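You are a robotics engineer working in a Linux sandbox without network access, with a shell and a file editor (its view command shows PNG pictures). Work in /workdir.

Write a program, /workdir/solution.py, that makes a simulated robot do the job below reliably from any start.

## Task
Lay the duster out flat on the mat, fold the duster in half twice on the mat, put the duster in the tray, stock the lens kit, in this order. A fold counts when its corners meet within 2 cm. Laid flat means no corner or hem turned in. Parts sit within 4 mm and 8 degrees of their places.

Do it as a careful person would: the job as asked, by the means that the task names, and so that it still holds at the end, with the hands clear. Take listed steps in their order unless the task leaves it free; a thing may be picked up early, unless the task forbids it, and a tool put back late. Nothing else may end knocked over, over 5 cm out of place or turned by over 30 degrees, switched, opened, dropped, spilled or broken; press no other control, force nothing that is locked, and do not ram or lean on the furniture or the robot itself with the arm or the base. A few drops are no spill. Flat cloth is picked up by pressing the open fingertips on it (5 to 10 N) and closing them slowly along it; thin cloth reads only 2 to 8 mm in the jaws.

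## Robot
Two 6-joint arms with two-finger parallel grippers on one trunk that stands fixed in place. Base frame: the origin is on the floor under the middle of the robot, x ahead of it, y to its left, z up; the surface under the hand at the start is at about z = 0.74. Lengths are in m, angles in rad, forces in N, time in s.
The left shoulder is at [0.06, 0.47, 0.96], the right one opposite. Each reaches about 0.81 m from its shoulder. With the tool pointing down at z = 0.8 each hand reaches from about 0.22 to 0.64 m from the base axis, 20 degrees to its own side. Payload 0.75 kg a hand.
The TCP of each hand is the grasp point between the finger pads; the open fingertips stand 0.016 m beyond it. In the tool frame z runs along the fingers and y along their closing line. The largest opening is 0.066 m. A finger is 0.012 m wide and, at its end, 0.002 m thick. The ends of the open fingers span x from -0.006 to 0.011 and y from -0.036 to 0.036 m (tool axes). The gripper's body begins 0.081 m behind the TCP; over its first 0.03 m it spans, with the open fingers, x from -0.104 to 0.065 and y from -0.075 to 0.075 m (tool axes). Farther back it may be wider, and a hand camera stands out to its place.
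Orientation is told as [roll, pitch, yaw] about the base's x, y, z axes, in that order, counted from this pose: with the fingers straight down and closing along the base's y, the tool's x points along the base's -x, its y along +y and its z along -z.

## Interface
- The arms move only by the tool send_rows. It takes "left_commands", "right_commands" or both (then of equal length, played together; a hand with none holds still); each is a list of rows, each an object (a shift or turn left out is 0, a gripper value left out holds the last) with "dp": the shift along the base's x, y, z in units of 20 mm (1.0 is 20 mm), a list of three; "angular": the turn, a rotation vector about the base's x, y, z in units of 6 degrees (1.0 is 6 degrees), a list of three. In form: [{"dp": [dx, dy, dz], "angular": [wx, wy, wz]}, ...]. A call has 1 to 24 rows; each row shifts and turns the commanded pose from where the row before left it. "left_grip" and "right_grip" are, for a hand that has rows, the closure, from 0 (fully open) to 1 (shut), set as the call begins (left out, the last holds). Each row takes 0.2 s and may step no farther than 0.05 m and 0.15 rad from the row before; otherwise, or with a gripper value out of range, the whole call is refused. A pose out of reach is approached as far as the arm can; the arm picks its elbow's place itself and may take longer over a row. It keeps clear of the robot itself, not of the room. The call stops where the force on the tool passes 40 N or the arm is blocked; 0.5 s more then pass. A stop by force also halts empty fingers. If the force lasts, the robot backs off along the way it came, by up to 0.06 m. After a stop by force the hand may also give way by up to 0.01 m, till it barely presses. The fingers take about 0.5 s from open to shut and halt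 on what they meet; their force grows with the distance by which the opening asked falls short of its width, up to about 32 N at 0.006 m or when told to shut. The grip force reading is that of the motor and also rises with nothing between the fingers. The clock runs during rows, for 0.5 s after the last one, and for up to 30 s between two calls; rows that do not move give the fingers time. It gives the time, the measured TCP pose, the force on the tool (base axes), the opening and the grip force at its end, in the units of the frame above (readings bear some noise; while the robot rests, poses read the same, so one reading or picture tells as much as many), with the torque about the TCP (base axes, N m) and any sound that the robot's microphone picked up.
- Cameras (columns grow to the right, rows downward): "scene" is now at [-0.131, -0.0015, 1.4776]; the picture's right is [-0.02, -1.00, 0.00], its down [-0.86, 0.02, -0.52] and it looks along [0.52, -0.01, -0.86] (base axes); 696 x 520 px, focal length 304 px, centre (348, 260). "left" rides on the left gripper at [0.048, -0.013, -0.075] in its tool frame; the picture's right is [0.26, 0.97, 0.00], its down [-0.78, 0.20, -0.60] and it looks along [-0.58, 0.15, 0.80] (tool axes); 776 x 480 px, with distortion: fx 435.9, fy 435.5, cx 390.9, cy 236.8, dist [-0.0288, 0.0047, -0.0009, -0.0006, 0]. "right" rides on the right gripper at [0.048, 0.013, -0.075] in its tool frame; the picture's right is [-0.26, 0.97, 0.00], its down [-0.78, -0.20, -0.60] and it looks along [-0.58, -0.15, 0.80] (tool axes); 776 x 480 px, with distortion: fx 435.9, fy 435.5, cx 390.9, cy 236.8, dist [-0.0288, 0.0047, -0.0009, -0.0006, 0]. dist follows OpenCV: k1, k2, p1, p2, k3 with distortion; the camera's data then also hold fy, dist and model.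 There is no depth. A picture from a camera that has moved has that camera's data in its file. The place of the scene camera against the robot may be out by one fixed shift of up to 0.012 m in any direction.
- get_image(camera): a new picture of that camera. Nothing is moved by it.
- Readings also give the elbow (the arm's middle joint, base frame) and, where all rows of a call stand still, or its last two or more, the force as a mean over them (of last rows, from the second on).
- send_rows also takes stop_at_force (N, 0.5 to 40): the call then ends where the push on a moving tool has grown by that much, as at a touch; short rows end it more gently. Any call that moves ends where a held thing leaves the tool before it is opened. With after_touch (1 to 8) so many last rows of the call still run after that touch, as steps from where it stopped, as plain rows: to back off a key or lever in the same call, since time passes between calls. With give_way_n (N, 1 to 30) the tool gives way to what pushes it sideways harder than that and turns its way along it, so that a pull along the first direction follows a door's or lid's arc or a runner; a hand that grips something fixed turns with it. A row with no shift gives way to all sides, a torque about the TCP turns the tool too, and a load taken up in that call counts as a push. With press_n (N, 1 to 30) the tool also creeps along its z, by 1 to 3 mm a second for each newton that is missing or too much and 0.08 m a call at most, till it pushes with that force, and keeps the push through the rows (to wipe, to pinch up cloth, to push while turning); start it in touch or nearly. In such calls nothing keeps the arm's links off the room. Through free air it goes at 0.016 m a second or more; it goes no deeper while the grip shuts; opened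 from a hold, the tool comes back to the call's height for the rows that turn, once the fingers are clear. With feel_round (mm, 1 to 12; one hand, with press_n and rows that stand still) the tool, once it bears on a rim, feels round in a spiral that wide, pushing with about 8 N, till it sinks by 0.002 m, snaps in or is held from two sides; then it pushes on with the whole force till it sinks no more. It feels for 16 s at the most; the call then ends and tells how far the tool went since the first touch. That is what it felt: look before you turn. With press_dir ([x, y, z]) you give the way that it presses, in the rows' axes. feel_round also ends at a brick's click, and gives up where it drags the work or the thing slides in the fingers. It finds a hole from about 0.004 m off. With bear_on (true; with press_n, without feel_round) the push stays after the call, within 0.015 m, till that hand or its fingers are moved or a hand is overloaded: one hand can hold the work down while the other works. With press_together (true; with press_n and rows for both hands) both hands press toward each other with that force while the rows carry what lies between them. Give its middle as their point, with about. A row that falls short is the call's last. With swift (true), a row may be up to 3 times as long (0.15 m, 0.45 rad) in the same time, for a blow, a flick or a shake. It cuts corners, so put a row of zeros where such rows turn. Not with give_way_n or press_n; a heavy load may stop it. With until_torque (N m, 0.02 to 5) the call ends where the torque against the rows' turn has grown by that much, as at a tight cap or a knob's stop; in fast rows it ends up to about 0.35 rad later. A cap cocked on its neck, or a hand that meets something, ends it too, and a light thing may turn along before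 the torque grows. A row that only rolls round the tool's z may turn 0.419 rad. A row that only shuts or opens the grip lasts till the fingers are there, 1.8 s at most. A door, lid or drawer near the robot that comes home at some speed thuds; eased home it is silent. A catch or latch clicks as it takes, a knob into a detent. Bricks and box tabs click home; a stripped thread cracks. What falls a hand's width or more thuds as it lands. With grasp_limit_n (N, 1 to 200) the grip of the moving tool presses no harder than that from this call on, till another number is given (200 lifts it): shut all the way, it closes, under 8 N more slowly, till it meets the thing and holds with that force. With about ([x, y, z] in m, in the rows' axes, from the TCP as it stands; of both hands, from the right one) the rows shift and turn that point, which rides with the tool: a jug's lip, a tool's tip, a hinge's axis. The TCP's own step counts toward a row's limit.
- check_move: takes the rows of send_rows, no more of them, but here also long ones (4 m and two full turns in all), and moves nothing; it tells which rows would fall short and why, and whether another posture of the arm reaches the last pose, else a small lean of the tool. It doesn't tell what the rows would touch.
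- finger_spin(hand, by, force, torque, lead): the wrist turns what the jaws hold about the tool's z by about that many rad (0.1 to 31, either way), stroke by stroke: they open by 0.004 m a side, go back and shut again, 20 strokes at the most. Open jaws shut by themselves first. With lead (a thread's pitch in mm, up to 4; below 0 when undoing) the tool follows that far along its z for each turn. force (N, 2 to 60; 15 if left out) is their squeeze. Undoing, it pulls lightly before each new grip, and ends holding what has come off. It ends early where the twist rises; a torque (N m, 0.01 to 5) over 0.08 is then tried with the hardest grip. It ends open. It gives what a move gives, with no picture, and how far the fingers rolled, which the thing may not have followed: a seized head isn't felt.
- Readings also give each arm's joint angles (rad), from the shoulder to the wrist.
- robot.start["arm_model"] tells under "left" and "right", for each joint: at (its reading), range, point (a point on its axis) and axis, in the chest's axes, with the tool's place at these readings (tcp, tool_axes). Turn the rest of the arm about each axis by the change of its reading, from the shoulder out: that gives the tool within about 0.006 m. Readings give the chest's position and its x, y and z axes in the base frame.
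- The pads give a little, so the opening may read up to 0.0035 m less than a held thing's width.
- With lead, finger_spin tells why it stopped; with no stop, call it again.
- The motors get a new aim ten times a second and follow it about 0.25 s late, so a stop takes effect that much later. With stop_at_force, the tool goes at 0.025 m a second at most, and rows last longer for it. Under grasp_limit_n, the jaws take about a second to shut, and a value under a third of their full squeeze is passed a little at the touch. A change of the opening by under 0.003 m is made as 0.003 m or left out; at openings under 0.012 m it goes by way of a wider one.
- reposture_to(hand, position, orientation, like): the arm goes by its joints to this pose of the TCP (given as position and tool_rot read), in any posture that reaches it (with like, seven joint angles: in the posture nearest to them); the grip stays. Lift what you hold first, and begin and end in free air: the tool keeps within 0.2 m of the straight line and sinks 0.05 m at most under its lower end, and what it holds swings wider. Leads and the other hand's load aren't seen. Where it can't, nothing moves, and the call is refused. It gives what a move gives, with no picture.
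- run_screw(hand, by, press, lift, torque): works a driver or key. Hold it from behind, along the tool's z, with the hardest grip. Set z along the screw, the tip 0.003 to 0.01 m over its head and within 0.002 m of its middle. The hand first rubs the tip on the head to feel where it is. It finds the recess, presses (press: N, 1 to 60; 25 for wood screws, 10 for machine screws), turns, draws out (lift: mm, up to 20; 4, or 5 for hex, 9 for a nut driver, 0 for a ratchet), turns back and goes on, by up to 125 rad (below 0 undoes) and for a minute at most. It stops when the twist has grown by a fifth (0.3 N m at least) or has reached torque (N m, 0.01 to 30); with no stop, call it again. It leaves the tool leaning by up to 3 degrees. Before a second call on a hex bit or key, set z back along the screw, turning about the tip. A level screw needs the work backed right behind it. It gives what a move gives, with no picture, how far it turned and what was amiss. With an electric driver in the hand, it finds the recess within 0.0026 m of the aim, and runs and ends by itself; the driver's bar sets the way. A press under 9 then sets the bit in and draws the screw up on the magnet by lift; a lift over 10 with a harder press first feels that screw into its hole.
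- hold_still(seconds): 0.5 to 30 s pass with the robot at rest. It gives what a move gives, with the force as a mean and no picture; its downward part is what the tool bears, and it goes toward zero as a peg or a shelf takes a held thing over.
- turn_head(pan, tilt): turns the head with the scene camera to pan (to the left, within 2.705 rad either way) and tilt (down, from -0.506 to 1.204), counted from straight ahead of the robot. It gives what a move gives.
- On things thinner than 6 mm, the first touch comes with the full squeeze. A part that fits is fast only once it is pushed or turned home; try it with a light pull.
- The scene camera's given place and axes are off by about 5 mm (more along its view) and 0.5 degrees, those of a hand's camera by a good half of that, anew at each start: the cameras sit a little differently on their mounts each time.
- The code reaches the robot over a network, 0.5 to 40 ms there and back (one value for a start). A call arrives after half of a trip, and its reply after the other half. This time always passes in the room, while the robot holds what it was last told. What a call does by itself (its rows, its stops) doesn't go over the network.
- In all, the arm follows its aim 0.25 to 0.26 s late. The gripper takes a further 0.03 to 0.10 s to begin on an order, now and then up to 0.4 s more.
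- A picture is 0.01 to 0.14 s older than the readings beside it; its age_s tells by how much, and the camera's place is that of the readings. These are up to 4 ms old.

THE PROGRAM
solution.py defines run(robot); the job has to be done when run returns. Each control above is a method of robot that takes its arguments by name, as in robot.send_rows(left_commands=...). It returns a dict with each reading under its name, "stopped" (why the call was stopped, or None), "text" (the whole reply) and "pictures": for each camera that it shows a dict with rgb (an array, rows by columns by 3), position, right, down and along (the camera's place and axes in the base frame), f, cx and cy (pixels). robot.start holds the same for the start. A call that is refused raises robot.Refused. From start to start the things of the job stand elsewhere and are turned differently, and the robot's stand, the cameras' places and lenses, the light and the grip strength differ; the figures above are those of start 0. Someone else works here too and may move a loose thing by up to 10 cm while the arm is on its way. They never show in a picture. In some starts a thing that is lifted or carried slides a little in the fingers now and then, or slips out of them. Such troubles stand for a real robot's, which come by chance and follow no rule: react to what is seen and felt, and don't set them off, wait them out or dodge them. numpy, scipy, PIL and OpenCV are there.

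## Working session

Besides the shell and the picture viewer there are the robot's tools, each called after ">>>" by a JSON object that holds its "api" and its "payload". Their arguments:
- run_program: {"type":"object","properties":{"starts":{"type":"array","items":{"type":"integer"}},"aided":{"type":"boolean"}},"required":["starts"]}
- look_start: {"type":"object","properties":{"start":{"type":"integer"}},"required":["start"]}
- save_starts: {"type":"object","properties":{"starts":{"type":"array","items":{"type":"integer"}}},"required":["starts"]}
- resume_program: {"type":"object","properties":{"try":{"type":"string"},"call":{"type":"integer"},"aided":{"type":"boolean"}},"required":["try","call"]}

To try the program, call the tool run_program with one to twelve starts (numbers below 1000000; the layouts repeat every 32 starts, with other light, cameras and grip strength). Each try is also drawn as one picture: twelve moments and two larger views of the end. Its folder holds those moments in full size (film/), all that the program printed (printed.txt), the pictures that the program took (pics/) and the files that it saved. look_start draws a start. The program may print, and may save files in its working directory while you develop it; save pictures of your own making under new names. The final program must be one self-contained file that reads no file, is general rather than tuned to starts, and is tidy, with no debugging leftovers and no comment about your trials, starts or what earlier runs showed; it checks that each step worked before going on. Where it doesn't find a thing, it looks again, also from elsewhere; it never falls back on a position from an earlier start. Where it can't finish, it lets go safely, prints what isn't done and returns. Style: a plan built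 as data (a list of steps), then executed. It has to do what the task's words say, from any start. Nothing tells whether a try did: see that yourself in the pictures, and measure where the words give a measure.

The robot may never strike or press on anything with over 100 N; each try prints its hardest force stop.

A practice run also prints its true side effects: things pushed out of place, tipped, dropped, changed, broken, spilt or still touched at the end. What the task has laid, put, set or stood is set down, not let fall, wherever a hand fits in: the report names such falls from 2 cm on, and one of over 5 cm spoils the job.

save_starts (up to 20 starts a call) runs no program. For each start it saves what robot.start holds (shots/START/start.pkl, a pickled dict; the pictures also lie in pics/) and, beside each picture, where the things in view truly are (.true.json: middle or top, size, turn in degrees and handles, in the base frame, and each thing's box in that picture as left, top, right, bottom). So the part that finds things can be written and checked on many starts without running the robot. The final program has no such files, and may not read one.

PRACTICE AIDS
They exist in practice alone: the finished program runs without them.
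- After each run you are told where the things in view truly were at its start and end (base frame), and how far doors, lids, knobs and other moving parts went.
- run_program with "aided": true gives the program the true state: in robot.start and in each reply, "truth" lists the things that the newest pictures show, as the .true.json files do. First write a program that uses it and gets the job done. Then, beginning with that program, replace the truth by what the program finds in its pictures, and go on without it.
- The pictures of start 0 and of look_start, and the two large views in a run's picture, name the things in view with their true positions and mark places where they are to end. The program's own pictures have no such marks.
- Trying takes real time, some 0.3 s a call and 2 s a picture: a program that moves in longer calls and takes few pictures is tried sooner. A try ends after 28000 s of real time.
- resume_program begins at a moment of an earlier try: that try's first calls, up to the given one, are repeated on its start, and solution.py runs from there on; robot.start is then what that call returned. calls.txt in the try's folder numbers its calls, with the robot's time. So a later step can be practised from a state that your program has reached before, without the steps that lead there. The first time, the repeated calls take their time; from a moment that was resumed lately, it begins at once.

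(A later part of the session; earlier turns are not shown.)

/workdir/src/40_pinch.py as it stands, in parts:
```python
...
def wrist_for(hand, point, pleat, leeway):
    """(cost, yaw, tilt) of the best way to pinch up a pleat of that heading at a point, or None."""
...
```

>>> {"api": "run_program", "payload": {"starts": [8,30,0,4,6,9,10,11], "aided": true}}

```text
start 8: the program ran to its end; ended at 184 s after 138 calls; force stops 0; side effects: none; picture: runs/039_start8/film.png
truly, at the start (base frame, m): duster middle [0.472, 0.224, 0.763], its own corners [[0.415, 0.292, 0.741], [0.484, 0.229, 0.746], [0.571, 0.125, 0.741], [0.444, 0.181, 0.741]], 19% lying open; mat top [0.513, 0.239, 0.741], turned -90.0 degrees; tray top [0.453, -0.086, 0.744], turned -90.0 degrees; lens spray bottle middle [0.515, -0.265, 0.788], turned -111.0 degrees; lens brush middle [0.654, -0.163, 0.79], turned -59.0 degrees; air blower middle [0.416, -0.238, 0.79], turned 22.0 degrees; swab tube middle [0.534, -0.32, 0.78], turned -174.0 degrees; tray middle [0.485, -0.086, 0.752], turned -90.0 degrees
truly, at the end (base frame, m): duster middle [0.472, 0.224, 0.763], its own corners [[0.415, 0.292, 0.741], [0.484, 0.229, 0.746], [0.571, 0.125, 0.741], [0.444, 0.181, 0.741]], 19% lying open; tray top [0.448, -0.087, 0.744], turned -90.0 degrees; lens spray bottle middle [0.589, -0.007, 0.792], turned -164.0 degrees; lens brush middle [0.589, -0.058, 0.794], turned -51.0 degrees; air blower middle [0.587, -0.114, 0.794], turned 24.0 degrees; swab tube middle [0.589, -0.171, 0.784], turned -163.0 degrees; thumb nut middle [0.398, 0.584, 0.747], turned -90.0 degrees; thumb nut middle [0.473, 0.584, 0.747], turned -90.0 degrees; thumb nut middle [0.433, 0.649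, 0.747], turned -90.0 degrees; screw terminal middle [0.373, 0.734, 0.756], turned -90.0 degrees

start 30: the program ran to its end; ended at 199 s after 154 calls; force stops 0; side effects: none; picture: runs/039_start30/film.png
truly, at the start (base frame, m): duster middle [0.494, 0.23, 0.762], its own corners [[0.465, 0.326, 0.741], [0.517, 0.25, 0.758], [0.569, 0.114, 0.741], [0.407, 0.165, 0.746]], 24% lying open; mat top [0.463, 0.289, 0.741], turned -90.0 degrees; tray top [0.403, -0.036, 0.744], turned -90.0 degrees; lens spray bottle middle [0.296, -0.193, 0.788], turned 57.0 degrees; lens brush middle [0.572, -0.243, 0.79], turned -87.0 degrees; air blower middle [0.407, -0.235, 0.79], turned -28.0 degrees; swab tube middle [0.505, -0.21, 0.78], turned -75.0 degrees; tray middle [0.435, -0.036, 0.752], turned -90.0 degrees
truly, at the end (base frame, m): duster middle [0.494, 0.23, 0.762], its own corners [[0.465, 0.326, 0.741], [0.517, 0.25, 0.758], [0.569, 0.114, 0.741], [0.407, 0.165, 0.746]], 24% lying open; mat top [0.463, 0.289, 0.741], turned -90.0 degrees; tray top [0.4, -0.04, 0.744], turned -89.0 degrees; lens spray bottle middle [0.539, 0.042, 0.792], turned 105.0 degrees; lens brush middle [0.54, -0.008, 0.794], turned -85.0 degrees; air blower middle [0.54, -0.064, 0.794], turned -21.0 degrees; swab tube middle [0.541, -0.12, 0.784], turned -49.0 degrees; thumb nut middle [0.348, 0.634, 0.747], turned -90.0 degrees; thumb nut middle [0.423, 0.634, 0.747], turned -90.0 degrees; thumb nut middle [0.383, 0.699, 0.747], turned -90.0 degrees; screw terminal middle [0.323, 0.784, 0.756], turned -90.0 degrees

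start 0: the program ran to its end; ended at 185 s after 140 calls; force stops 0; side effects: none; picture: runs/039_start0/film.png
truly, at the start (base frame, m): duster middle [0.465, 0.035, 0.756], its own corners [[0.46, 0.122, 0.741], [0.512, 0.048, 0.754], [0.449, -0.105, 0.743], [0.418, 0.025, 0.745]], 19% lying open; mat top [0.463, 0.089, 0.741], turned -90.0 degrees; tray top [0.403, -0.236, 0.744], turned -90.0 degrees; lens spray bottle middle [0.498, -0.416, 0.788], turned -163.0 degrees; lens brush middle [0.546, -0.381, 0.79], turned -57.0 degrees; air blower middle [0.737, -0.421, 0.79], turned 53.0 degrees; swab tube middle [0.309, -0.417, 0.78], turned 154.0 degrees; tray middle [0.435, -0.236, 0.752], turned -90.0 degrees
truly, at the end (base frame, m): duster middle [0.465, 0.035, 0.756], its own corners [[0.46, 0.122, 0.741], [0.512, 0.048, 0.754], [0.449, -0.105, 0.743], [0.418, 0.025, 0.745]], 19% lying open; mat top [0.463, 0.089, 0.741], turned -90.0 degrees; tray top [0.404, -0.236, 0.744], turned -90.0 degrees; lens spray bottle middle [0.544, -0.154, 0.792], turned -136.0 degrees; lens brush middle [0.544, -0.206, 0.794], turned -17.0 degrees; air blower middle [0.543, -0.261, 0.794], turned 93.0 degrees; swab tube middle [0.545, -0.319, 0.784], turned -158.0 degrees; thumb nut middle [0.348, 0.434, 0.747], turned -90.0 degrees; screw terminal middle [0.323, 0.584, 0.756], turned -90.0 degrees; thumb nut middle [0.383, 0.499, 0.747], turned -90.0 degrees; screw terminal middle [0.323, 0.616, 0.756], turned -90.0 degrees; thumb nut middle [0.423, 0.434, 0.747], turned -90.0 degrees; supply module middle [0.473, 0.544, 0.761], turned -95.0 degrees; clamp bar middle [0.538, 0.439, 0.744], turned 0.0 degrees; backup battery middle [0.573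, 0.544, 0.761], turned -86.0 degrees

start 4: the program ran to its end; ended at 174 s after 132 calls; force stops 0; side effects: none; picture: runs/039_start4/film.png
truly, at the start (base frame, m): duster middle [0.477, 0.146, 0.76], its own corners [[0.47, 0.228, 0.741], [0.515, 0.163, 0.741], [0.456, 0.003, 0.743], [0.536, 0.152, 0.742]], 21% lying open; mat top [0.463, 0.189, 0.741], turned -90.0 degrees; tray top [0.403, -0.136, 0.744], turned -90.0 degrees; lens spray bottle middle [0.651, -0.227, 0.788], turned -163.0 degrees; lens brush middle [0.651, -0.314, 0.79], turned -60.0 degrees; air blower middle [0.402, -0.309, 0.79], turned -78.0 degrees; swab tube middle [0.541, -0.339, 0.78], turned -107.0 degrees; tray middle [0.435, -0.136, 0.752], turned -90.0 degrees
truly, at the end (base frame, m): duster middle [0.477, 0.146, 0.76], its own corners [[0.47, 0.228, 0.741], [0.515, 0.163, 0.741], [0.456, 0.003, 0.743], [0.536, 0.152, 0.742]], 21% lying open; mat top [0.463, 0.189, 0.741], turned -90.0 degrees; tray top [0.4, -0.136, 0.744], turned -90.0 degrees; lens spray bottle middle [0.541, -0.056, 0.792], turned -134.0 degrees; lens brush middle [0.541, -0.107, 0.794], turned -28.0 degrees; air blower middle [0.539, -0.163, 0.794], turned -68.0 degrees; swab tube middle [0.54, -0.219, 0.784], turned -66.0 degrees; thumb nut middle [0.348, 0.534, 0.747], turned -90.0 degrees; thumb nut middle [0.423, 0.534, 0.747], turned -90.0 degrees; thumb nut middle [0.383, 0.599, 0.747], turned -90.0 degrees; screw terminal middle [0.323, 0.684, 0.756], turned -90.0 degrees; screw terminal middle [0.323, 0.716, 0.756], turned -90.0 degrees; supply module middle [0.473, 0.644, 0.761], turned -95.0 degrees; clamp bar middle [0.538, 0.539, 0.744], turned 0.0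 degrees

start 6: the program ran to its end; ended at 185 s after 144 calls; force stops 0; side effects: none; picture: runs/039_start6/film.png
truly, at the start (base frame, m): duster middle [0.441, 0.149, 0.764], its own corners [[0.418, 0.224, 0.741], [0.467, 0.159, 0.741], [0.434, 0.009, 0.742], [0.503, 0.154, 0.741]], 20% lying open; tray top [0.403, -0.136, 0.744], turned -90.0 degrees; lens spray bottle middle [0.379, -0.305, 0.788], turned -79.0 degrees; lens brush middle [0.687, -0.238, 0.79], turned -116.0 degrees; air blower middle [0.324, -0.383, 0.79], turned -56.0 degrees; swab tube middle [0.498, -0.342, 0.78], turned 172.0 degrees; tray middle [0.435, -0.136, 0.752], turned -90.0 degrees; leaflet middle [0.794, 0.01, 0.873], turned -88.0 degrees; thumb nut middle [0.423, 0.534, 0.747], turned -90.0 degrees; thumb nut middle [0.348, 0.534, 0.747], turned -90.0 degrees
truly, at the end (base frame, m): duster middle [0.441, 0.149, 0.764], its own corners [[0.418, 0.224, 0.741], [0.467, 0.159, 0.741], [0.434, 0.009, 0.742], [0.503, 0.154, 0.741]], 20% lying open; tray top [0.403, -0.137, 0.744], turned -90.0 degrees; lens spray bottle middle [0.543, -0.055, 0.792], turned -24.0 degrees; lens brush middle [0.543, -0.107, 0.794], turned -99.0 degrees; air blower middle [0.543, -0.161, 0.794], turned -7.0 degrees; swab tube middle [0.544, -0.219, 0.784], turned -175.0 degrees; thumb nut middle [0.348, 0.534, 0.747], turned -90.0 degrees; thumb nut middle [0.423, 0.534, 0.747], turned -90.0 degrees; thumb nut middle [0.383, 0.599, 0.747], turned -90.0 degrees; screw terminal middle [0.323, 0.684, 0.756], turned -90.0 degrees; screw terminal middle [0.323, 0.716, 0.756], turned -90.0 degrees; supply module middle [0.473, 0.644, 0.761], turned -95.0 degrees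; clamp bar middle [0.538, 0.539, 0.744], turned 0.0 degrees

start 9: the program ran to its end; ended at 181 s after 139 calls; force stops 0; side effects: none; picture: runs/039_start9/film.png
truly, at the start (base frame, m): duster middle [0.536, 0.074, 0.763], its own corners [[0.495, 0.157, 0.741], [0.557, 0.097, 0.753], [0.559, -0.057, 0.742], [0.603, 0.064, 0.741]], 17% lying open; mat top [0.513, 0.089, 0.741], turned -90.0 degrees; tray top [0.453, -0.236, 0.744], turned -90.0 degrees; lens spray bottle middle [0.34, -0.385, 0.788], turned -128.0 degrees; lens brush middle [0.706, -0.423, 0.79], turned -57.0 degrees; air blower middle [0.59, -0.414, 0.79], turned -75.0 degrees; swab tube middle [0.459, -0.435, 0.78], turned 20.0 degrees; tray middle [0.485, -0.236, 0.752], turned -90.0 degrees
truly, at the end (base frame, m): duster middle [0.536, 0.074, 0.763], its own corners [[0.495, 0.157, 0.741], [0.557, 0.097, 0.753], [0.559, -0.057, 0.742], [0.603, 0.064, 0.741]], 17% lying open; mat top [0.513, 0.089, 0.741], turned -90.0 degrees; tray top [0.457, -0.237, 0.744], turned -89.0 degrees; lens spray bottle middle [0.597, -0.154, 0.792], turned -115.0 degrees; lens brush middle [0.598, -0.206, 0.794], turned -45.0 degrees; air blower middle [0.599, -0.261, 0.794], turned -49.0 degrees; swab tube middle [0.599, -0.318, 0.784], turned 80.0 degrees; thumb nut middle [0.398, 0.434, 0.747], turned -90.0 degrees; screw terminal middle [0.373, 0.584, 0.756], turned -90.0 degrees; thumb nut middle [0.433, 0.499, 0.747], turned -90.0 degrees; screw terminal middle [0.373, 0.616, 0.756], turned -90.0 degrees; thumb nut middle [0.473, 0.434, 0.747], turned -90.0 degrees; supply module middle [0.523, 0.544, 0.761], turned -95.0 degrees

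start 10: the program ran to its end; ended at 179 s after 132 calls; force stops 0; side effects: none; picture: runs/039_start10/film.png
truly, at the start (base frame, m): duster middle [0.43, 0.172, 0.76], its own corners [[0.398, 0.24, 0.741], [0.451, 0.183, 0.741], [0.498, 0.054, 0.741], [0.386, 0.134, 0.763]], 18% lying open; mat top [0.463, 0.189, 0.741], turned -90.0 degrees; tray top [0.403, -0.136, 0.744], turned -90.0 degrees; lens spray bottle middle [0.467, -0.305, 0.788], turned -75.0 degrees; lens brush middle [0.634, -0.18, 0.79], turned -51.0 degrees; air blower middle [0.297, -0.337, 0.79], turned -83.0 degrees; swab tube middle [0.631, -0.354, 0.78], turned 99.0 degrees; tray middle [0.435, -0.136, 0.752], turned -90.0 degrees
truly, at the end (base frame, m): duster middle [0.43, 0.172, 0.76], its own corners [[0.398, 0.24, 0.741], [0.451, 0.183, 0.741], [0.498, 0.054, 0.741], [0.386, 0.134, 0.763]], 18% lying open; mat top [0.463, 0.189, 0.741], turned -90.0 degrees; tray top [0.406, -0.135, 0.744], turned -90.0 degrees; lens spray bottle middle [0.546, -0.053, 0.792], turned -56.0 degrees; lens brush middle [0.546, -0.104, 0.794], turned -31.0 degrees; air blower middle [0.546, -0.159, 0.794], turned -47.0 degrees; swab tube middle [0.547, -0.216, 0.784], turned 114.0 degrees; thumb nut middle [0.348, 0.534, 0.747], turned -90.0 degrees; thumb nut middle [0.423, 0.534, 0.747], turned -90.0 degrees; thumb nut middle [0.383, 0.599, 0.747], turned -90.0 degrees; screw terminal middle [0.323, 0.684, 0.756], turned -90.0 degrees; screw terminal middle [0.323, 0.716, 0.756], turned -90.0 degrees; supply module middle [0.473, 0.644, 0.761], turned -95.0 degrees; clamp bar middle [0.538, 0.539, 0.744], turned 0.0 degrees

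start 11: the program ran to its end; ended at 157 s after 116 calls; force stops 0; side effects: none; picture: runs/039_start11/film.png
truly, at the start (base frame, m): duster middle [0.527, 0.09, 0.76], its own corners [[0.481, 0.16, 0.741], [0.543, 0.102, 0.741], [0.556, -0.044, 0.741], [0.606, 0.088, 0.741]], 20% lying open; mat top [0.463, 0.089, 0.741], turned -90.0 degrees; tray top [0.403, -0.236, 0.744], turned -90.0 degrees; lens spray bottle middle [0.301, -0.41, 0.788], turned 107.0 degrees; lens brush middle [0.595, -0.415, 0.79], turned -75.0 degrees; air blower middle [0.465, -0.397, 0.79], turned 112.0 degrees; swab tube middle [0.399, -0.384, 0.78], turned 128.0 degrees; tray middle [0.435, -0.236, 0.752], turned -90.0 degrees
truly, at the end (base frame, m): duster middle [0.527, 0.09, 0.76], its own corners [[0.481, 0.16, 0.741], [0.543, 0.102, 0.741], [0.556, -0.044, 0.741], [0.606, 0.088, 0.741]], 20% lying open; mat top [0.463, 0.089, 0.741], turned -90.0 degrees; tray top [0.402, -0.235, 0.744], turned -90.0 degrees; lens spray bottle middle [0.543, -0.155, 0.792], turned 125.0 degrees; lens brush middle [0.543, -0.205, 0.794], turned -21.0 degrees; air blower middle [0.541, -0.261, 0.794], turned 117.0 degrees; swab tube middle [0.543, -0.318, 0.784], turned 171.0 degrees; thumb nut middle [0.348, 0.434, 0.747], turned -90.0 degrees; screw terminal middle [0.323, 0.584, 0.756], turned -90.0 degrees; thumb nut middle [0.383, 0.499, 0.747], turned -90.0 degrees; thumb nut middle [0.423, 0.434, 0.747], turned -90.0 degrees; screw terminal middle [0.323, 0.616, 0.756], turned -90.0 degrees; supply module middle [0.473, 0.544, 0.761], turned -95.0 degrees; clamp bar middle [0.538, 0.439, 0.744], turned 0.0 degrees; backup battery middle [0.573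, 0.544, 0.761], turned -86.0 degrees
```

```bash
cd /workdir; cp -r src /tmp/src_039; cat src/40_pinch.py src/60_fold.py; cat dev/x7.py
```

```text
# ---------------------------------------------------------------- taking hold of cloth

PRESS = {"press_n": 7, "press_dir": [0, 0, -1]}


def wrist_for(hand, point, pleat, leeway):
    """(cost, yaw, tilt) of the best way to pinch up a pleat of that heading at a point, or None."""
    ahead = bearing(hand, point)
    margin = 0.015 * towards(ahead)
    options = []
    for off in range(-leeway, leeway + 1, 10):
        for yaw in (ahead + wrap(pleat + off - ahead), ahead + wrap(pleat + off + 180 - ahead)):
            if abs(yaw - ahead) > 115:
                continue
            for tilt in range(0, 43, 3):
                if all(reachable(hand, tips_at(point + margin * side, z, yaw, tilt))
                       for side, z in [(1, TABLE), (-1, TABLE), (0, TABLE + 0.06)]):
                    options.append((abs(off) + 0.3 * tilt + 0.1 * abs(yaw - ahead), yaw, tilt))
                    break
    return min(options, default=None)


def roll_of(rig, hand):
    return np.degrees(np.arcsin(rig.tool(hand)[1][2, 1]))


def rock(rig, rolls, rows):
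    """Press the fingertips down while rolling them. Returns each hand's roll and height."""
    still = np.zeros(3)
    rig.send({hand: [(still, at(towards(rig.pose(hand)[3]), 0) * np.radians(roll - roll_of(rig, hand)) / 2)] * 2
              + [(still, still)] * rows for hand, roll in rolls.items()}, **PRESS)
    return {hand: (roll_of(rig, hand), rig.tips(hand)[2]) for hand in rolls}


def press_level(rig, hands):
    """Press both fingertips of each hand on the table: it sits lowest where they are level."""
    one = rock(rig, dict.fromkeys(hands, -4), 7)
    other = rock(rig, dict.fromkeys(hands, 4), 2)
    level = {hand: np.clip((one[hand][0] + other[hand][0]) / 2 + np.degrees(
        (one[hand][1] - other[hand][1]) / (rig.width(hand) + 0.002)), -3, 3) for hand in hands}
    got = rock(rig, level, 1)
    if any(abs(got[hand][0] - level[hand]) > 0.5 for hand in hands):
        got = rock(rig, level, 1)
    log("level", level, got)  #D


@dataclass
class Hold:
    """Where to pinch: at a tip of the cloth, in a pleat of that heading.

    With an offset the outer fingertip stands that far from the tip; without, the jaws close across the tip.
    """
    tip: Tip
    pleat: float
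    offset: np.ndarray = None

    @classmethod
    def across(cls, tip):
        return cls(tip, heading(tip.outward))

    def wrist(self, hand):
        if self.offset is None:
            return wrist_for(hand, self.tip.point - 0.02 * self.tip.outward, self.pleat, 50)
        return wrist_for(hand, self.tip.point + self.offset - 0.01 * self.tip.outward, self.pleat, 20)


def viewpoint(point, z, yaw, tilt, aside=0.0):
    """A pose from which the hand's camera sees a point between the open fingers."""
    pose = tips_at(point, z, yaw, tilt)
    pose[:3] = at(point, z) - tool_axes(*pose[3:]) @ [-0.028, aside, 0.095]
    return pose


def height_of(views, point):
    """The height of the cloth's border, which the first view shows over a point of the table."""
    masks = [duster_mask(view.rgb) for view in views]
    pixel = views[0].project(at(point, TABLE))
    steps = np.linspace(-0.012, 0.012, 25)
    square = np.array([(x, y, 0) for x in steps for y in steps])

    def mismatch(z):
        points = views[0].on_plane(pixel, z) + square
        one, other = (sample(mask, view.project(points)) for mask, view in zip(masks, views))
        return np.mean(one != other) + 0.3 * (z - TABLE)

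    return min(TABLE + np.arange(0, 0.05, 0.002), key=mismatch)


def pinch_spot(views, hold, yaw, opening):
    """Where to close the jaws, from two close views of the tip; None if it is not there."""
    def cloth_at(z, around, radius):
        chart = views[0].from_above(around, 0.08, 0.0005, z)
        mask = opened(duster_mask(chart.rgb), 5)
        places = chart.places(pixels_of(mask))
        return chart, mask, places[norm(places - around, axis=1) < radius]

    _, _, cloth = cloth_at(TABLE, hold.tip.point, 0.035)
    if len(cloth) < 50:
        save("p", views[0].rgb, text="none")  #D
        return None
    seen = cloth[np.argmax(cloth @ hold.tip.outward)]
    z = height_of(views, seen)
    end = views[0].on_plane(views[0].project(at(seen, TABLE)), z)[:2]
    chart, mask, cloth = cloth_at(z, end, 0.025)
    across, steps = towards(yaw + 90), np.arange(-0.05, 0.0501, 0.001)
    if hold.offset is not None:
        spot = end + hold.offset - across * np.sign(across @ hold.tip.outward) * opening / 2
    else:
        inward = unit(cloth.mean(0) - end)
        for depth in np.arange(0.014, 0.029, 0.002):
            covered = steps[sample(mask, chart.pixels(end + depth * inward + steps[:, None] * across))]
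            if len(covered) > 1000 * opening + 3:
                break
        if len(covered) == 0:
            return None
        slack = max(0, (np.ptp(covered) - opening) / 2 - 0.003)
        middle = (covered[0] + covered[-1]) / 2
        spot = end + depth * inward + across * (middle - np.clip(middle, -slack, slack))
    save("p", chart.rgb, chart.pixels(np.array([hold.tip.point, end, spot + across * opening / 2, spot - across * opening / 2])), f"z{(z - TABLE) * 1000:.0f} {off_corner(at(end, z))}")  #D
    return spot


def holding(rig, hand):
    return 0.0005 < rig.width(hand) < 0.025 and rig.state[hand + "_grip_force"] > 1.5


def touch_down(rig, spots, wrists, opening):
    """Press the level fingertips on the spots, after rehearsing the way in the air."""
    hover = 0.016
    poses = {hand: tips_at(spot, TABLE + hover, *wrists[hand]) for hand, spot in spots.items()}
    rig.move({hand: [pose + np.r_[height * UP, 0, 0, 0] for height in (0.03, 0.004)] for hand, pose in poses.items()},
             step=0.03, grip=dict.fromkeys(spots, opening))
    for _ in range(2):
        rig.swoop({hand: rig.miss(hand, pose) for hand, pose in poses.items()}, 0.015)
    rig.swoop({hand: rig.miss(hand, pose) * 0.7 for hand, pose in poses.items()}, 0.015, deeper=hover)
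    rig.stay(spots, rows=4, **PRESS)
    log("TOUCH", *[(h, (m[3:] * 1000 - [0, 0, hover * 1000]).round(1).tolist(), np.degrees(m[:3]).round(1).tolist(), rig.force(h)) for h in poses for m in [rig.miss(h, poses[h])]])  #D


def shut_on(rig, hands):
    for hand in hands: hp(rig, hand)  #D
    for _ in range(3):
        if rig.stay(hands, grip=dict.fromkeys(hands, 0), grasp_limit_n=30, **PRESS) and all(
                rig.width(hand) < 0.006 for hand in hands):
            break
    for hand in hands: hp(rig, hand)  #D


def close_on(rig, spots, wrists, opening, lift=0.055):
    """Press the fingertips on the spots, close them along the cloth and lift. Returns the hands that missed."""
    poses = {hand: tips_at(spot, TABLE + 0.009, *wrists[hand]) for hand, spot in spots.items()}
    rig.move({hand: [pose + np.r_[height * UP, 0, 0, 0] for height in (0.04, 0.012)] for hand, pose in poses.items()},
             step=0.02, grip=dict.fromkeys(spots, opening))
    rig.settle(poses, 0.002)
    press_level(rig, spots)
    for hand in spots: hp(rig, hand)  #D
    for _ in range(3):
        if rig.stay(spots, grip=dict.fromkeys(spots, 0), grasp_limit_n=30, **PRESS) and all(
                rig.width(hand) < 0.006 for hand in spots):
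            break
    rig.shift({hand: lift * UP for hand in spots})
    for hand in spots: hp(rig, hand); log("PINCH", hand, opening, wrists[hand], rig.width(hand), off_corner(rig.tips(hand)))  #D
    return [hand for hand in spots if not holding(rig, hand)]


def pinch(rig, holds, opening=0.048):
    """Pinch up the cloth at each given hand's hold. True if every hand has it."""
    wrists = {hand: hold.wrist(hand)[1:] for hand, hold in holds.items()}
    waiting = list(holds)
    rig.rise(waiting, 0.86)
    for attempt in range(3):
        views = {hand: [] for hand in waiting}
        for aside in (0.03, 0.0):
            poses = {hand: viewpoint(holds[hand].tip.point, TABLE, *wrists[hand], aside * SIDE_OF[hand])
                     for hand in waiting}
            if aside and not attempt:
                poses = {hand: [np.r_[pose[:2], 0.88, pose[3:]], pose] for hand, pose in poses.items()}
            rig.move(poses, grip=dict.fromkeys(waiting, FULL_OPENING))
            for hand in waiting:
                views[hand].insert(0, rig.look(hand))
        spots = {hand: pinch_spot(views[hand], holds[hand], wrists[hand][0], opening) for hand in waiting}
        if any(spot is None for spot in spots.values()):
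            return False
        waiting = close_on(rig, spots, wrists, opening)
        if not waiting:
            return True
        opening = min(FULL_OPENING, opening + 0.008)
    return False


def let_go(rig, hands, opening=0.03):
    rig.stay(hands, grip=dict.fromkeys(hands, opening))
    rig.rise(hands, 0.86)


def span(rig):
    return norm(rig.tips("left") - rig.tips("right"))


def stretch(rig, most):
    """Part the hands till the cloth is taut. Returns the width between them."""
    apart = unit(rig.tips("left") - rig.tips("right"))
    for _ in range(10):
        before = span(rig)
        way = apart * min(0.06, (most + 0.02 - before) / 2)
        rig.shift({"left": way, "right": -way}, step=0.004, stop_at_force=6)
        log("stretch", before, span(rig))  #D
        if span(rig) < before + 0.004 or span(rig) > most or not all(holding(rig, hand) for hand in HANDS):
            break
    return span(rig)


def stroke_wrist(hand, start, shift):
    farthest = max(start, start + shift, key=lambda p: norm(p - SHOULDER[hand][:2]))
    return wrist_for(hand, farthest, bearing(hand, farthest), 0)


def drag(rig, strokes):
    """Press the fingertips of each hand on the cloth at a start and pull it along the table by a shift."""
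    wrists = {hand: stroke_wrist(hand, *stroke)[1:] for hand, stroke in strokes.items()}
    rig.rise(strokes, 0.82)
    rig.move({hand: [tips_at(start, z, *wrists[hand]) for z in (0.82, TABLE + 0.025)]
              for hand, (start, _) in strokes.items()}, grip=dict.fromkeys(strokes, 0))
    rig.settle({hand: tips_at(start, TABLE + 0.008, *wrists[hand]) for hand, (start, _) in strokes.items()}, 0.004)
    rig.stay(strokes, rows=7, **PRESS)
    begun = {hand: rig.tips(hand)[:2] for hand in strokes}
    pieces = 1 + int(max(norm(shift) for _, shift in strokes.values()) / 0.025)
    for piece in range(1, pieces + 3):
        ways = {hand: begun[hand] + shift * min(1, piece / pieces) - rig.tips(hand)[:2]
                for hand, (_, shift) in strokes.items()}
        if piece > pieces and max(map(norm, ways.values())) < 0.004:
            break
        rig.shift({hand: at(way, 0) for hand, way in ways.items()}, step=0.008, **PRESS)
    rig.move({hand: rig.pose(hand) + np.r_[0.06 * UP, 0, 0, 0] for hand in strokes}, step=0.02)


# ---------------------------------------------------------------- folding

def pinch_at(rig, spots, wrists, opening=0.048):
    """Pinch up a pleat at each hand's spot. True if every hand has it."""
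    rig.move({hand: tips_at(spot, 0.88, *wrists[hand]) for hand, spot in spots.items()})
    return not close_on(rig, spots, wrists, opening)


def crest_poses(right, along, width, z, wrists, lean=(0, 0)):
    """Poses with the fingertips on a level line that starts at the right hand; wrists are (turn, tilt) against it."""
    return {hand: leant(tips_at(right + width * towards(along) * (hand == "left"), z, along + wrists[hand][0],
                                wrists[hand][1], along), np.array(lean)) for hand in HANDS}


def trail_down(rig, along, end, way, run, wrists, over=20, floor=TABLE):
    """Lift the held crest till the cloth hangs free, turn it to the heading along, and trail it down.

    The right hand travels in the direction way for the length run, and ends over end.
    """
    right, line = rig.tips("right")[:2], (rig.tips("left") - rig.tips("right"))[:2]
    width, begun = norm(line) + 0.002, heading(line)
    stations = [crest_poses(right, begun, width, 0.92, wrists)]
    stations += [crest_poses(right + share * (end - run * way - right), begun + share * (along - begun), width, 0.92, wrists)
                 for share in np.linspace(0, 1, 7)[1:]]
    rig.move({hand: [station[hand] for station in stations] for hand in HANDS}, step=0.025)
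    hanging_shape(rig, HANDS); log("HUNG", own(), span(rig), width)  #D
    course = [(1, 0.145, 0), (0.75, 0.118, 5), (0.45, 0.075, 12), (0.2, 0.035, 18), (0, 0.014, 20)]
    stations = [crest_poses(end - share * run * way, along, width, floor + height, wrists, -tilt * way * over / 20)
                for share, height, tilt in course]
    rig.move({hand: [station[hand] for station in stations] for hand in HANDS}, step=0.015)
    rig.settle(stations[-1], 0.004)
    hanging_shape(rig, HANDS); log("DOWN", own(), span(rig))  #D
    rig.stay(HANDS, grip=dict.fromkeys(HANDS, 0.02))
    rig.shift({hand: at(0.02 * way, 0.01) for hand in HANDS}, step=0.01)
    rig.rise(HANDS, 0.86)


def fold_once(rig, mat):
    far_left, far_right, near_right, near_left = sheet_seen(rig, mat, "before").corners
    far_left, far_right, near_right, near_left = [own()[off_corner(c)[0], :2] for c in (far_left, far_right, near_right, near_left)]  #D
    left, right = (far_left + near_left) / 2, (far_right + near_right) / 2
    along = unit(left - right)
    spots = {"left": left - 0.012 * along, "right": right + 0.012 * along}
    tilt = wrist_for("right", spots["right"], heading(along), 0)[2]
    if not pinch_at(rig, spots, {"left": (heading(along), 10), "right": (heading(along), tilt)}):
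        raise Failed("missed")
    end = np.array([mat[0] - MAT_HALF[0] + 0.025, max(mat[1] - MAT_HALF[1] + 0.035, 0.02)])
    trail_down(rig, 0, end, towards(-90), 0.2, {"left": (0, 10), "right": (0, 10)})


def border_ahead(view, inside, way, z, reach=0.06):
    """The first place past the cloth on the line from a point inside it, or None."""
    line = inside + np.arange(0, reach, 0.0004)[:, None] * way
    cloth = sample(duster_mask(view.rgb), view.project(np.c_[line, np.full(len(line), z)]))
    return line[np.argmin(cloth)] if cloth[0] and not cloth[-1] else None


def border_near(rig, hand, point, outward, wrist, z):
    """Look closely where the cloth ends, near a point of its border."""
    pose = viewpoint(point, TABLE, *wrist)
    rig.move({hand: [np.r_[pose[:2], 0.88, pose[3:]], pose]}, grip={hand: FULL_OPENING})
    view = rig.look(hand)
    border = border_ahead(view, point - 0.025 * outward, outward, z, 0.04)
    save("h", view.rgb, [view.project(at(p, z)) for p in (point, border) if p is not None]); log("BORDER", point, border)  #D
    if border is None:
        raise Failed("the duster's edge is not where it was")
    return border


def fold_twice(rig, mat):
    far_left, far_right, near_right, near_left = sheet_seen(rig, mat, "once").corners
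    hem, crease = (far_left + near_left) / 2, (far_right + near_right) / 2
    hem[0] = crease[0] = own()[:, 0].mean()  #D
    across = unit(hem - crease)
    along = heading(across)
    wrists = {"left": (along - 180, 30), "right": (along, 30)}
    crease[1], hem[1] = 0.006, 0.158  #D
    rig.move({"left": tips_at(hem + 0.03 * across, 0.86, *wrists["left"]), "right": tips_at(crease, 0.86, *wrists["right"])})
    rig.move({"left": tips_at(hem + 0.02 * across, 0.77, *wrists["left"])}, grip={"left": 0.048})
    touch_down(rig, {"right": crease + 0.035 * across}, wrists, 0.066)
    hp(rig, "left", "down")  #D
    rig.shift({"right": at(-0.009 * across, 0)}, step=0.006, **PRESS)
    hp(rig, "left", "bared")  #D
    rig.shift({"right": 0.035 * UP})
    hp(rig, "left", "bared"); log(own())  #D
    touch_down(rig, {"left": hem - 0.001 * across, "right": crease + 0.000 * across}, wrists, 0.044)
    shut_on(rig, HANDS)
    end = np.array([mat[0] - 0.13, crease[1] + 0.01])
    trail_down(rig, 90, end, towards(180), 0.2, {"left": (-180, -32), "right": (0, 32)}, 8)
def run(robot):
    rig,mat=resumed(robot); fold_twice(rig,mat); sheet_seen(rig,mat,'twice'); sv(rig)
```

```bash
cd /workdir; cat src/50_spread.py; cat dev/t1.py | head -30; cat dev/cal.py
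```

```text
# ---------------------------------------------------------------- spreading the duster

def duster_outline(rig, mat, note=""):
    """The duster's outline on the table, as the scene camera sees it."""
    view = rig.look("scene")
    chart = view.from_above(mat, 0.33, 0.0015, TABLE + 0.002)
    mask = largest(opened(duster_mask(chart.rgb), 3))
    if mask.sum() < 500:
        raise Failed("the duster is not in sight")
    outline = outline_of(chart, mask)
    vp(view, chart, f"{note} A={area_of(outline):.4f}", [tip.point for tip in tips_of(outline)])  #D
    return outline


def area_of(outline):
    return cv2.contourArea(outline.astype(np.float32))


def hanging_shape(rig, hands):
    """How far the duster hangs below the fingertips, and the area that it spans."""
    top = np.mean([rig.tips(hand) for hand in hands], axis=0)
    view = rig.look("scene")
    frame = [top + [0, y, z] for y, z in [(-0.25, 0.02), (0.25, 0.02), (0.25, -0.55), (-0.25, -0.55)]]
    below = cv2.fillConvexPoly(np.zeros(view.rgb.shape[:2]), view.project(frame).round().astype(np.int32), 1) > 0
    pixels = pixels_of(largest(opened(duster_mask(view.rgb), 2) & below))
    if len(pixels) < 50:
        return SIDE, 0.0
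    rays = view.rays(pixels)
    points = view.position + rays * (top[0] - view.position[0]) / rays[:, :1]
    area = area_of(cv2.convexHull(points[:, 1:].astype(np.float32)))
    save("s", view.rgb[0:360, 170:530], [view.project(c) - [170, 0] for c in own()], f"D={top[2] - points[:, 2].min():.3f} A={area:.3f} {[off_corner(rig.tips(h)) for h in hands]}")  #D
    return np.clip(top[2] - points[:, 2].min(), 0.15, 0.43), area


def hands_holding(rig):
    return [hand for hand in HANDS if holding(rig, hand)]


def take_an_end(rig, mat):
    """Pinch any end of the duster with the left hand."""
    rig.park()
    options = []
    for tip in tips_of(duster_outline(rig, mat, "start"), bluntest=160):
        wrist = Hold.across(tip).wrist("left")
        if wrist is not None and tip.point[1] > mat[1] - MAT_HALF[1] + 0.02:
            options.append((tip.angle + wrist[0], tip))
    if options:
        pinch(rig, {"left": Hold.across(min(options, key=lambda option: option[0])[1])})


def hand_over(rig, mat):
    """Trail the duster out with the left hand and take its trailing tip with the right.

    Returns the length of cloth between the hands.
    """
    landing = np.array([mat[0] - 0.15, min(mat[1] - 0.12, 0.13)])
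    way = towards(45)
    rig.park(["right"])
    rig.move({"left": [tips_at(rig.tips("left"), max(0.95, rig.tips("left")[2]), rig.pose("left")[3]),
                       tips_at(landing + [0, 0.03], 1.23, -45, 50)]})
    rig.stay(["left"], rows=4)
    length, _ = hanging_shape(rig, ["left"])
    pulled = length - 0.11
    rig.move({"left": [tips_at(landing - 0.07 * way, TABLE + length + 0.02, -45, 40),
                       tips_at(landing + 0.03 * way, TABLE + length - 0.07, -45, 30),
                       tips_at(landing + pulled * way, TABLE + 0.06, -30, 10)]}, step=0.03)
    for _ in range(4):
        if not holding(rig, "left"):
            return 0.0
        outline = duster_outline(rig, mat, "trailed")
        short = landing @ way - np.min(outline @ way)
        if short < 0.012:
            break
        pulled += min(short, 0.07)
        rig.move({"left": tips_at(landing + pulled * way, TABLE + 0.06, -30, 10)}, step=0.02)
    tips = [tip for tip in tips_of(outline, bluntest=150) if Hold.across(tip).wrist("right")]
    if tips:
        pinch(rig, {"right": Hold.across(min(tips, key=lambda tip: tip.point @ way))})
    return span(rig)


def abreast(rig, hands, y, width, x, z, tilt, lean=None):
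    """Poses for the hands on a line across the table, the right one at y."""
    poses = {}
    for hand in hands:
        pose = rig.pose(hand)
        p = (x, y + width if hand == "left" else y)
        yaw = 85 if hand == "right" or pose[3] > bearing(hand, pose) + 20 else -90
        poses[hand] = tips_at(p, z, yaw, tilt, bearing(hand, p) if lean is None else lean)
    return poses


def carry(rig, hands, y, width, stations, **options):
    poses = [abreast(rig, hands, y, width, *station) for station in stations]
    rig.move({hand: [pose[hand] for pose in poses] for hand in hands}, **options)


def hang(rig, mat, hands):
    """Hang the duster taut from the hands. Returns its width, depth and area."""
    width = min(span(rig), 0.40) - 0.01 if len(hands) == 2 else 0.0
    hung = abreast(rig, hands, min(mat[1] - 0.14, 0.06), width, mat[0] - 0.04, 1.15 if width else 1.2, 35)
    rig.move({hand: [rig.pose(hand) + np.r_[0.10 * UP, 0, 0, 0], hung[hand]] for hand in hands})
    if width:
        width = stretch(rig, 0.43) - 0.006
    else:
        rig.stay(hands, rows=4)
    return (width, *hanging_shape(rig, hands))


def farthest_x(y):
    """How far ahead the right hand gets at y when it is raised."""
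    return SHOULDER["right"][0] + np.sqrt(0.755 ** 2 - (y - SHOULDER["right"][1]) ** 2)


def lay(rig, hands, y, width, depth, touch, ending):
    """Let the hanging cloth touch down at x = touch and trail it towards the robot through the last stations."""
    touch = min(touch, farthest_x(y))
    log("LAY", width, depth, y, touch)  #D
    carry(rig, hands, y, width, [(touch, TABLE + depth + 0.04, 35), (touch - 0.06, TABLE + depth - 0.03, 35), *ending],
          step=0.025)


def next_corner(rig, outline):
    """The trailing tip that most likely ends the hem that starts in the right hand."""
    held = rig.tips("right")[:2]
    options = []
    for tip in tips_of(outline):
        hem = tip.point - held
        if hem[0] > 0.1 and norm(hem) > 0.2 and Hold.across(tip).wrist("left"):
            options.append((max(0, abs(norm(hem) - SIDE + 0.015) - 0.015) * 1000
                            + 0.5 * abs(tip.angle - 90) + 0.5 * heading(hem), tip))
    log("NEXT", [(cost, tip.point, norm(tip.point - held), tip.angle, off_corner(tip.point)) for cost, tip in options])  #D
    return min(options, key=lambda option: option[0])[1] if options else None


def take_next_corner(rig, mat, hands, width, depth):
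    """Lay the hanging cloth down, and take its trailing corner with the left hand."""
    y = np.clip(max(mat[1] - 0.15, 0.03), mat[1] - 0.18, mat[1] + 0.25 - width)
    near = mat[0] - MAT_HALF[0]
    rest = max(0.02, depth - 0.24)
    lay(rig, hands, y, width, depth, near + depth + 0.07, [(near + 0.03, TABLE + rest + 0.03, 25), (near, TABLE + rest, 25)])
    if "left" in hands:
        let_go(rig, ["left"])
    rig.park(["left"])
    if holding(rig, "right"):
        corner = next_corner(rig, duster_outline(rig, mat, "laid"))
        if corner is None:
            let_go(rig, ["right"])
        else:
            pinch(rig, {"left": Hold.across(corner)})


def lay_over_edge(rig, mat, width, depth):
    """Trail the hanging cloth out till its held hem is past the table's edge, where it unfurls when let go."""
    edge = mat[0] - MAT_HALF[0] - 0.025
    lay(rig, HANDS, mat[1] - 0.16, width, depth, edge + 0.40,
        [(edge + 0.03, TABLE + 0.08, 10), (edge - 0.04, TABLE + 0.06, 20, 180), (edge - 0.04, TABLE + 0.016, 30, 180)])
    rig.stay(HANDS, grip=dict.fromkeys(HANDS, 0.03))
    rig.shift({hand: np.array([0.04, 0, 0.08]) for hand in HANDS})


def open_out(rig, mat):
    """Pass the duster from corner to corner till it hangs open, and lay it with two free corners within reach."""
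    rounds = 0
    for _ in range(14):
        hands = hands_holding(rig)
        log("ROUND", rig.state["time"], hands, rounds)  #D
        if not hands:
            take_an_end(rig, mat)
        elif hands == ["left"]:
            rounds = 0
            if hand_over(rig, mat) < 0.25 and holding(rig, "right"):
                let_go(rig, ["left"])
                rig.park(["left"])
        else:
            width, depth, area = hang(rig, mat, hands)
            if hands_holding(rig) != hands:
                continue
            if area > 0.064 and len(hands) == 2:
                lay_over_edge(rig, mat, width, depth)
                return
            if len(hands) == 2 and (rounds >= 1 or width < 0.2):
                let_go(rig, ["right"])
                continue
            rounds += len(hands) == 2
            take_next_corner(rig, mat, hands, width, depth)
    raise Failed("the duster would not open")


def far_corners(outline):
    """The left and right end of the far hem, or None."""
    middle = outline.mean(0)
    options = []
    for left, right in permutations(tips_of(outline, bluntest=145), 2):
        hem = left.point - right.point
        ahead = towards(heading(hem) - 90)
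        if 0.22 < norm(hem) < 0.34 and ahead[0] > 0.75 and (left.point - middle) @ ahead > 0.03:
            options.append((abs(norm(hem) - SIDE) * 1000 + 0.5 * (abs(left.angle - 90) + abs(right.angle - 90))
                            + 500 * np.max((outline - left.point) @ ahead), left, right))
    return min(options, key=lambda option: option[0])[1:] if options else None


def turn_over(rig, mat):
    """Hang the duster by its far hem and trail it out till that hem drops over the table's edge."""
    rig.park()
    corners = far_corners(duster_outline(rig, mat, "open"))
    if corners is None:
        return False
    along = unit(corners[0].point - corners[1].point)
    ahead = towards(heading(along) - 90)
    holds = {hand: Hold(Tip(tip.point, unit(ahead + SIDE_OF[hand] * along), 90), heading(along),
                        -0.005 * ahead - 0.02 * SIDE_OF[hand] * along) for hand, tip in zip(HANDS, corners)}
    if not all(hold.wrist(hand) for hand, hold in holds.items()) or not pinch(rig, holds):
        return False
    width, depth, area = hang(rig, mat, HANDS)
    if area < 0.064 or len(hands_holding(rig)) < 2:
        return False
    lay_over_edge(rig, mat, width, depth)
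    return True


def draw_onto_mat(rig, mat):
    """Pull the duster onto the mat by its far corners."""
    for _ in range(10):
        rig.park()
        corners = far_corners(duster_outline(rig, mat, "draw"))
        if corners is None:
            return
        strokes = {}
        for hand, tip in zip(HANDS, corners):
            goal = mat + [SIDE - MAT_HALF[0] + 0.004, -0.034 + SIDE_OF[hand] * (SIDE / 2 - 0.003)]
            strokes[hand] = (tip.point - [0.009, 0.009 * SIDE_OF[hand]], goal - tip.point)
        if max(norm(shift) for _, shift in strokes.values()) < 0.01:
            return
        start, shift = strokes["right"]
        share = next((share for share in np.arange(1, 0.25, -0.05) if stroke_wrist("right", start, share * shift)), 0)
        log("DRAW", strokes, share)  #D
        if share * norm(shift) > 0.02:
            drag(rig, {hand: (start, share * shift) for hand, (start, shift) in strokes.items()})
        else:
            (_, ahead), (start, shift) = sorted(strokes.values(), key=lambda stroke: norm(stroke[1]))
            drag(rig, {"left": (start, shift * min(1, 1 - (norm(ahead) - 0.02) / norm(shift)))})


@dataclass
class Sheet:
    """The four-sided figure that an outline follows; corners run far left, far right, near right, near left."""
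    corners: np.ndarray
    gaps: np.ndarray
    waviness: float

    @classmethod
    def of(cls, outline):
        box = cv2.boxPoints(cv2.minAreaRect(outline.astype(np.float32))).astype(float)
        box = box[np.argsort(-wrap(heading((box - box.mean(0)).T) + 90))]
        corners = np.roll(box, -np.argmax(box @ [1, 1]), 0)
        for tolerance in (0.015, 0.005):
            lines = []
            for start, end in zip(corners, np.roll(corners, -1, 0)):
                along = unit(end - start)
                s, d = ((outline - start) @ np.c_[along, along[::-1] * [-1, 1]]).T
                near = (np.abs(d) < tolerance) & (s > 0.012) & (s < norm(end - start) - 0.012)
                slope, offset = np.polyfit(s[near], d[near], 1) if near.sum() > 15 else (0, 0)
                normal = along[::-1] * [-1, 1] - slope * along
                lines.append(np.r_[normal, normal @ start + offset])
            lines = np.array(lines)
            corners = np.array([np.linalg.solve(lines[[i - 1, i], :2], lines[[i - 1, i], 2]) for i in range(4)])
        return cls(corners, np.array([norm(outline - corner, axis=1).min() for corner in corners]),
                   np.abs(outline @ lines[:, :2].T - lines[:, 2]).min(1).max())

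    @property
    def sides(self):
        return norm(np.roll(self.corners, -1, 0) - self.corners, axis=1)


def sheet_seen(rig, mat, note=""):
    rig.park()
    sheet = Sheet.of(duster_outline(rig, mat, note))
    log("SHEET", note, sheet.corners, sheet.sides, sheet.gaps, sheet.waviness, [off_corner(c) for c in sheet.corners])  #D
    return sheet


def lies_flat(sheet):
    return np.all(np.abs(sheet.sides - SIDE) < 0.012) and sheet.gaps.max() < 0.012 and sheet.waviness < 0.01


def spread(rig, mat):
    open_out(rig, mat)
    for _ in range(3):
        if turn_over(rig, mat):
            draw_onto_mat(rig, mat)
            if lies_flat(sheet_seen(rig, mat, "flat?")):
                return
            raise Failed("not flat")  #D
        else:
            open_out(rig, mat)
    raise Failed("the duster would not lie flat")
def sv(rig,t=''): save('s',rig.look('scene').rgb[130:380,200:480],scale=2,text=t)
def trial(rig,name,spot,yaw,tilt,opening,mode,lift=0.03,h='left',lean=None,back=True):
    H=[h]; pose=tips_at(np.array(spot),TABLE+0.009,yaw,tilt,lean); P=PRESS
    rig.move({h:[pose+np.r_[z*UP,0,0,0] for z in (0.09,0.04,0.012)]},grip={h:opening}); rig.settle({h:pose},0.002); press_level(rig,H)
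    hp(rig,h,name); log('TRIAL',name,'at',rig.tips(h),rig.force(h)); t=rig.state['time']
    if mode=='F': rig.stay(H,grip={h:0.012},**P); rig.shift({h:0.001*UP},rows=3,grip={h:0})
    if mode=='G': rig.stay(H,grip={h:0},grasp_limit_n=30,**P)
    if mode=='H': rig.shift({h:np.array([0.001,0,0])},rows=6,grip={h:0},**P)
    w=(rig.width(h),rig.state[h+'_grip_force'],rig.state['time']-t)
    rig.shift({h:lift*UP}); rig.stay(H); hp(rig,h,name); sv(rig,name); log('TRIAL',name,mode,w,rig.width(h),rig.state[h+'_grip_force'],own())
    if back: rig.shift({h:(0.004-lift)*UP}); rig.stay(H,grip={h:0.04}); rig.rise(H,0.84)
# cal.py RUN:CALL ... : prints a snippet with each try's calibration, keyed by the time at that call
import sys,re,ast,numpy as np
out={}
for a in sys.argv[1:]:
    r,c=a.split(':'); d='/workdir/runs/'+r.replace('_','_start')
    t=[float(l.split()[1]) for l in open(d+'/calls.txt') if l.split()[0]==c][0]
    l=[l for l in open(d+'/log.txt') if l.startswith('calibrated')][0]
    mat,e=ast.literal_eval('('+l[len('calibrated'):l.index('rms')].strip().replace('] [[','], [[',1)+')')
    E={'scene':np.r_[np.radians(e[0][0]),np.array(e[0][1])/1000,0,0,0].round(5).tolist()}
    for h,j,p in e[1:]: E[h]=np.r_[np.radians(j),np.array(p)/1000].round(5).tolist()
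    out[t]=(mat,E)
print('CAL=',out)
print('''def resumed(robot):
    rig=Rig(robot); mat,E=CAL[min(CAL,key=lambda t:abs(t-robot.start['time']))]; rig.errors={k:np.array(v) for k,v in E.items()}
    log('calibrated',np.array(mat),[(c, np.degrees(e[:6]).round(2).tolist(), (e[6:] * 1000).round(1).tolist()) if c != "scene" else (np.degrees(e[:3]).round(2).tolist(), (e[3:6] * 1000).round(1).tolist()) for c, e in rig.errors.items()],'rms')
    return rig,np.array(mat)''')
```

```bash
cd /workdir; grep -h calibrated runs/034_start1/log.txt | cut -c1-200; tail -3 runs/034_start1/calls.txt | cut -c1-200; python3 dev/cal.py 024_1:165 024_1:134 030_1:165 034_1:203 > /tmp/c.py && cp /tmp/c.py dev/c.py; grep -l "close in\|edge\b" dev/*.py; cat src/05_dev.py src/[1-9]*.py > /tmp/lib.py; cd /tmp; python3 - <<'E'
exec(open('/tmp/lib.py').read())
for mat in [(0.463,0.089),(0.463,0.189),(0.513,0.089),(0.513,0.239),(0.463,0.289)]:
    for dx,dy in [(-0.06,-0.15),(-0.06,-0.18),(-0.09,-0.18)]:
        p=np.array([mat[0]+dx,max(mat[1]+dy,0.0)+0.015]); print(mat,p.round(3),wrist_for('right',p,0,30),wrist_for('left',p,0,30))
E
```

```text
calibrated [0.461, 0.189] [[[0.05, -0.12, 0.11], [-8.3, 0.6, 5.0]], ['left', [1.33, -0.38, 0.01, -2.41, 1.55, -2.09], [6.1, -0.4, -6.5]], ['right', [0.02, -0.58, 0.73, 0.16, -0.22, -0.05], [4.1, 0.7, 
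201 294.2 s send_rows
202 294.2 s get_image
203 294.3 s get_image
(0.463, 0.089) [0.403 0.015] (np.float64(9.073141978091536), np.float64(0.0), 12) (np.float64(5.298932676639689), np.float64(-7.105427357601002e-15), 0)
(0.463, 0.089) [0.403 0.015] (np.float64(9.073141978091536), np.float64(0.0), 12) (np.float64(5.298932676639689), np.float64(-7.105427357601002e-15), 0)
(0.463, 0.089) [0.373 0.015] (np.float64(6.616338648576983), np.float64(-7.105427357601002e-15), 3) (np.float64(5.5475447232041155), np.float64(7.105427357601002e-15), 0)
(0.463, 0.189) [0.403 0.054] (np.float64(18.27920379296758), np.float64(0.0), 42) (np.float64(5.049376295693415), np.float64(-7.105427357601002e-15), 0)
(0.463, 0.189) [0.403 0.024] (np.float64(10.022651597453699), np.float64(7.105427357601002e-15), 15) (np.float64(5.243761687660044), np.float64(7.105427357601002e-15), 0)
(0.463, 0.189) [0.373 0.024] (np.float64(7.5641520572633), np.float64(-7.105427357601002e-15), 6) (np.float64(5.493906294457), np.float64(7.105427357601002e-15), 0)
(0.513, 0.089) [0.453 0.015] (np.float64(13.198182902154475), np.float64(-1.4210854715202004e-14), 27) (np.float64(9.418163777188557), np.float64(0.0), 15)
(0.513, 0.089) [0.453 0.015] (np.float64(13.198182902154475), np.float64(-1.4210854715202004e-14), 27) (np.float64(9.418163777188557), np.float64(0.0), 15)
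(0.513, 0.089) [0.423 0.015] (np.float64(10.718684955862457), np.float64(-7.105427357601002e-15), 18) (np.float64(6.041705751615368), np.float64(-7.105427357601002e-15), 3)
(0.513, 0.239) [0.453 0.104] None (np.float64(4.296266930318009), np.float64(0.0), 0)
(0.513, 0.239) [0.453 0.074] (np.float64(36.01546568532287), np.float64(20.000000000000007), 42) (np.float64(4.521785362509718), np.float64(1.4210854715202004e-14), 0)
(0.513, 0.239) [0.423 0.074] (np.float64(33.52856340108827), np.float64(20.000000000000007), 33) (np.float64(4.748955292199915), np.float64(-7.105427357601002e-15), 0)
(0.463, 0.289) [0.403 0.154] None (np.float64(4.265383716467326), np.float64(7.105427357601002e-15), 0)
(0.463, 0.289) [0.403 0.124] None (np.float64(4.524947206430963), np.float64(0.0), 0)
(0.463, 0.289) [0.373 0.124] (np.float64(45.82136381985328), np.float64(30.0), 42) (np.float64(4.786674154484359), np.float64(1.4210854715202004e-14), 0)
```

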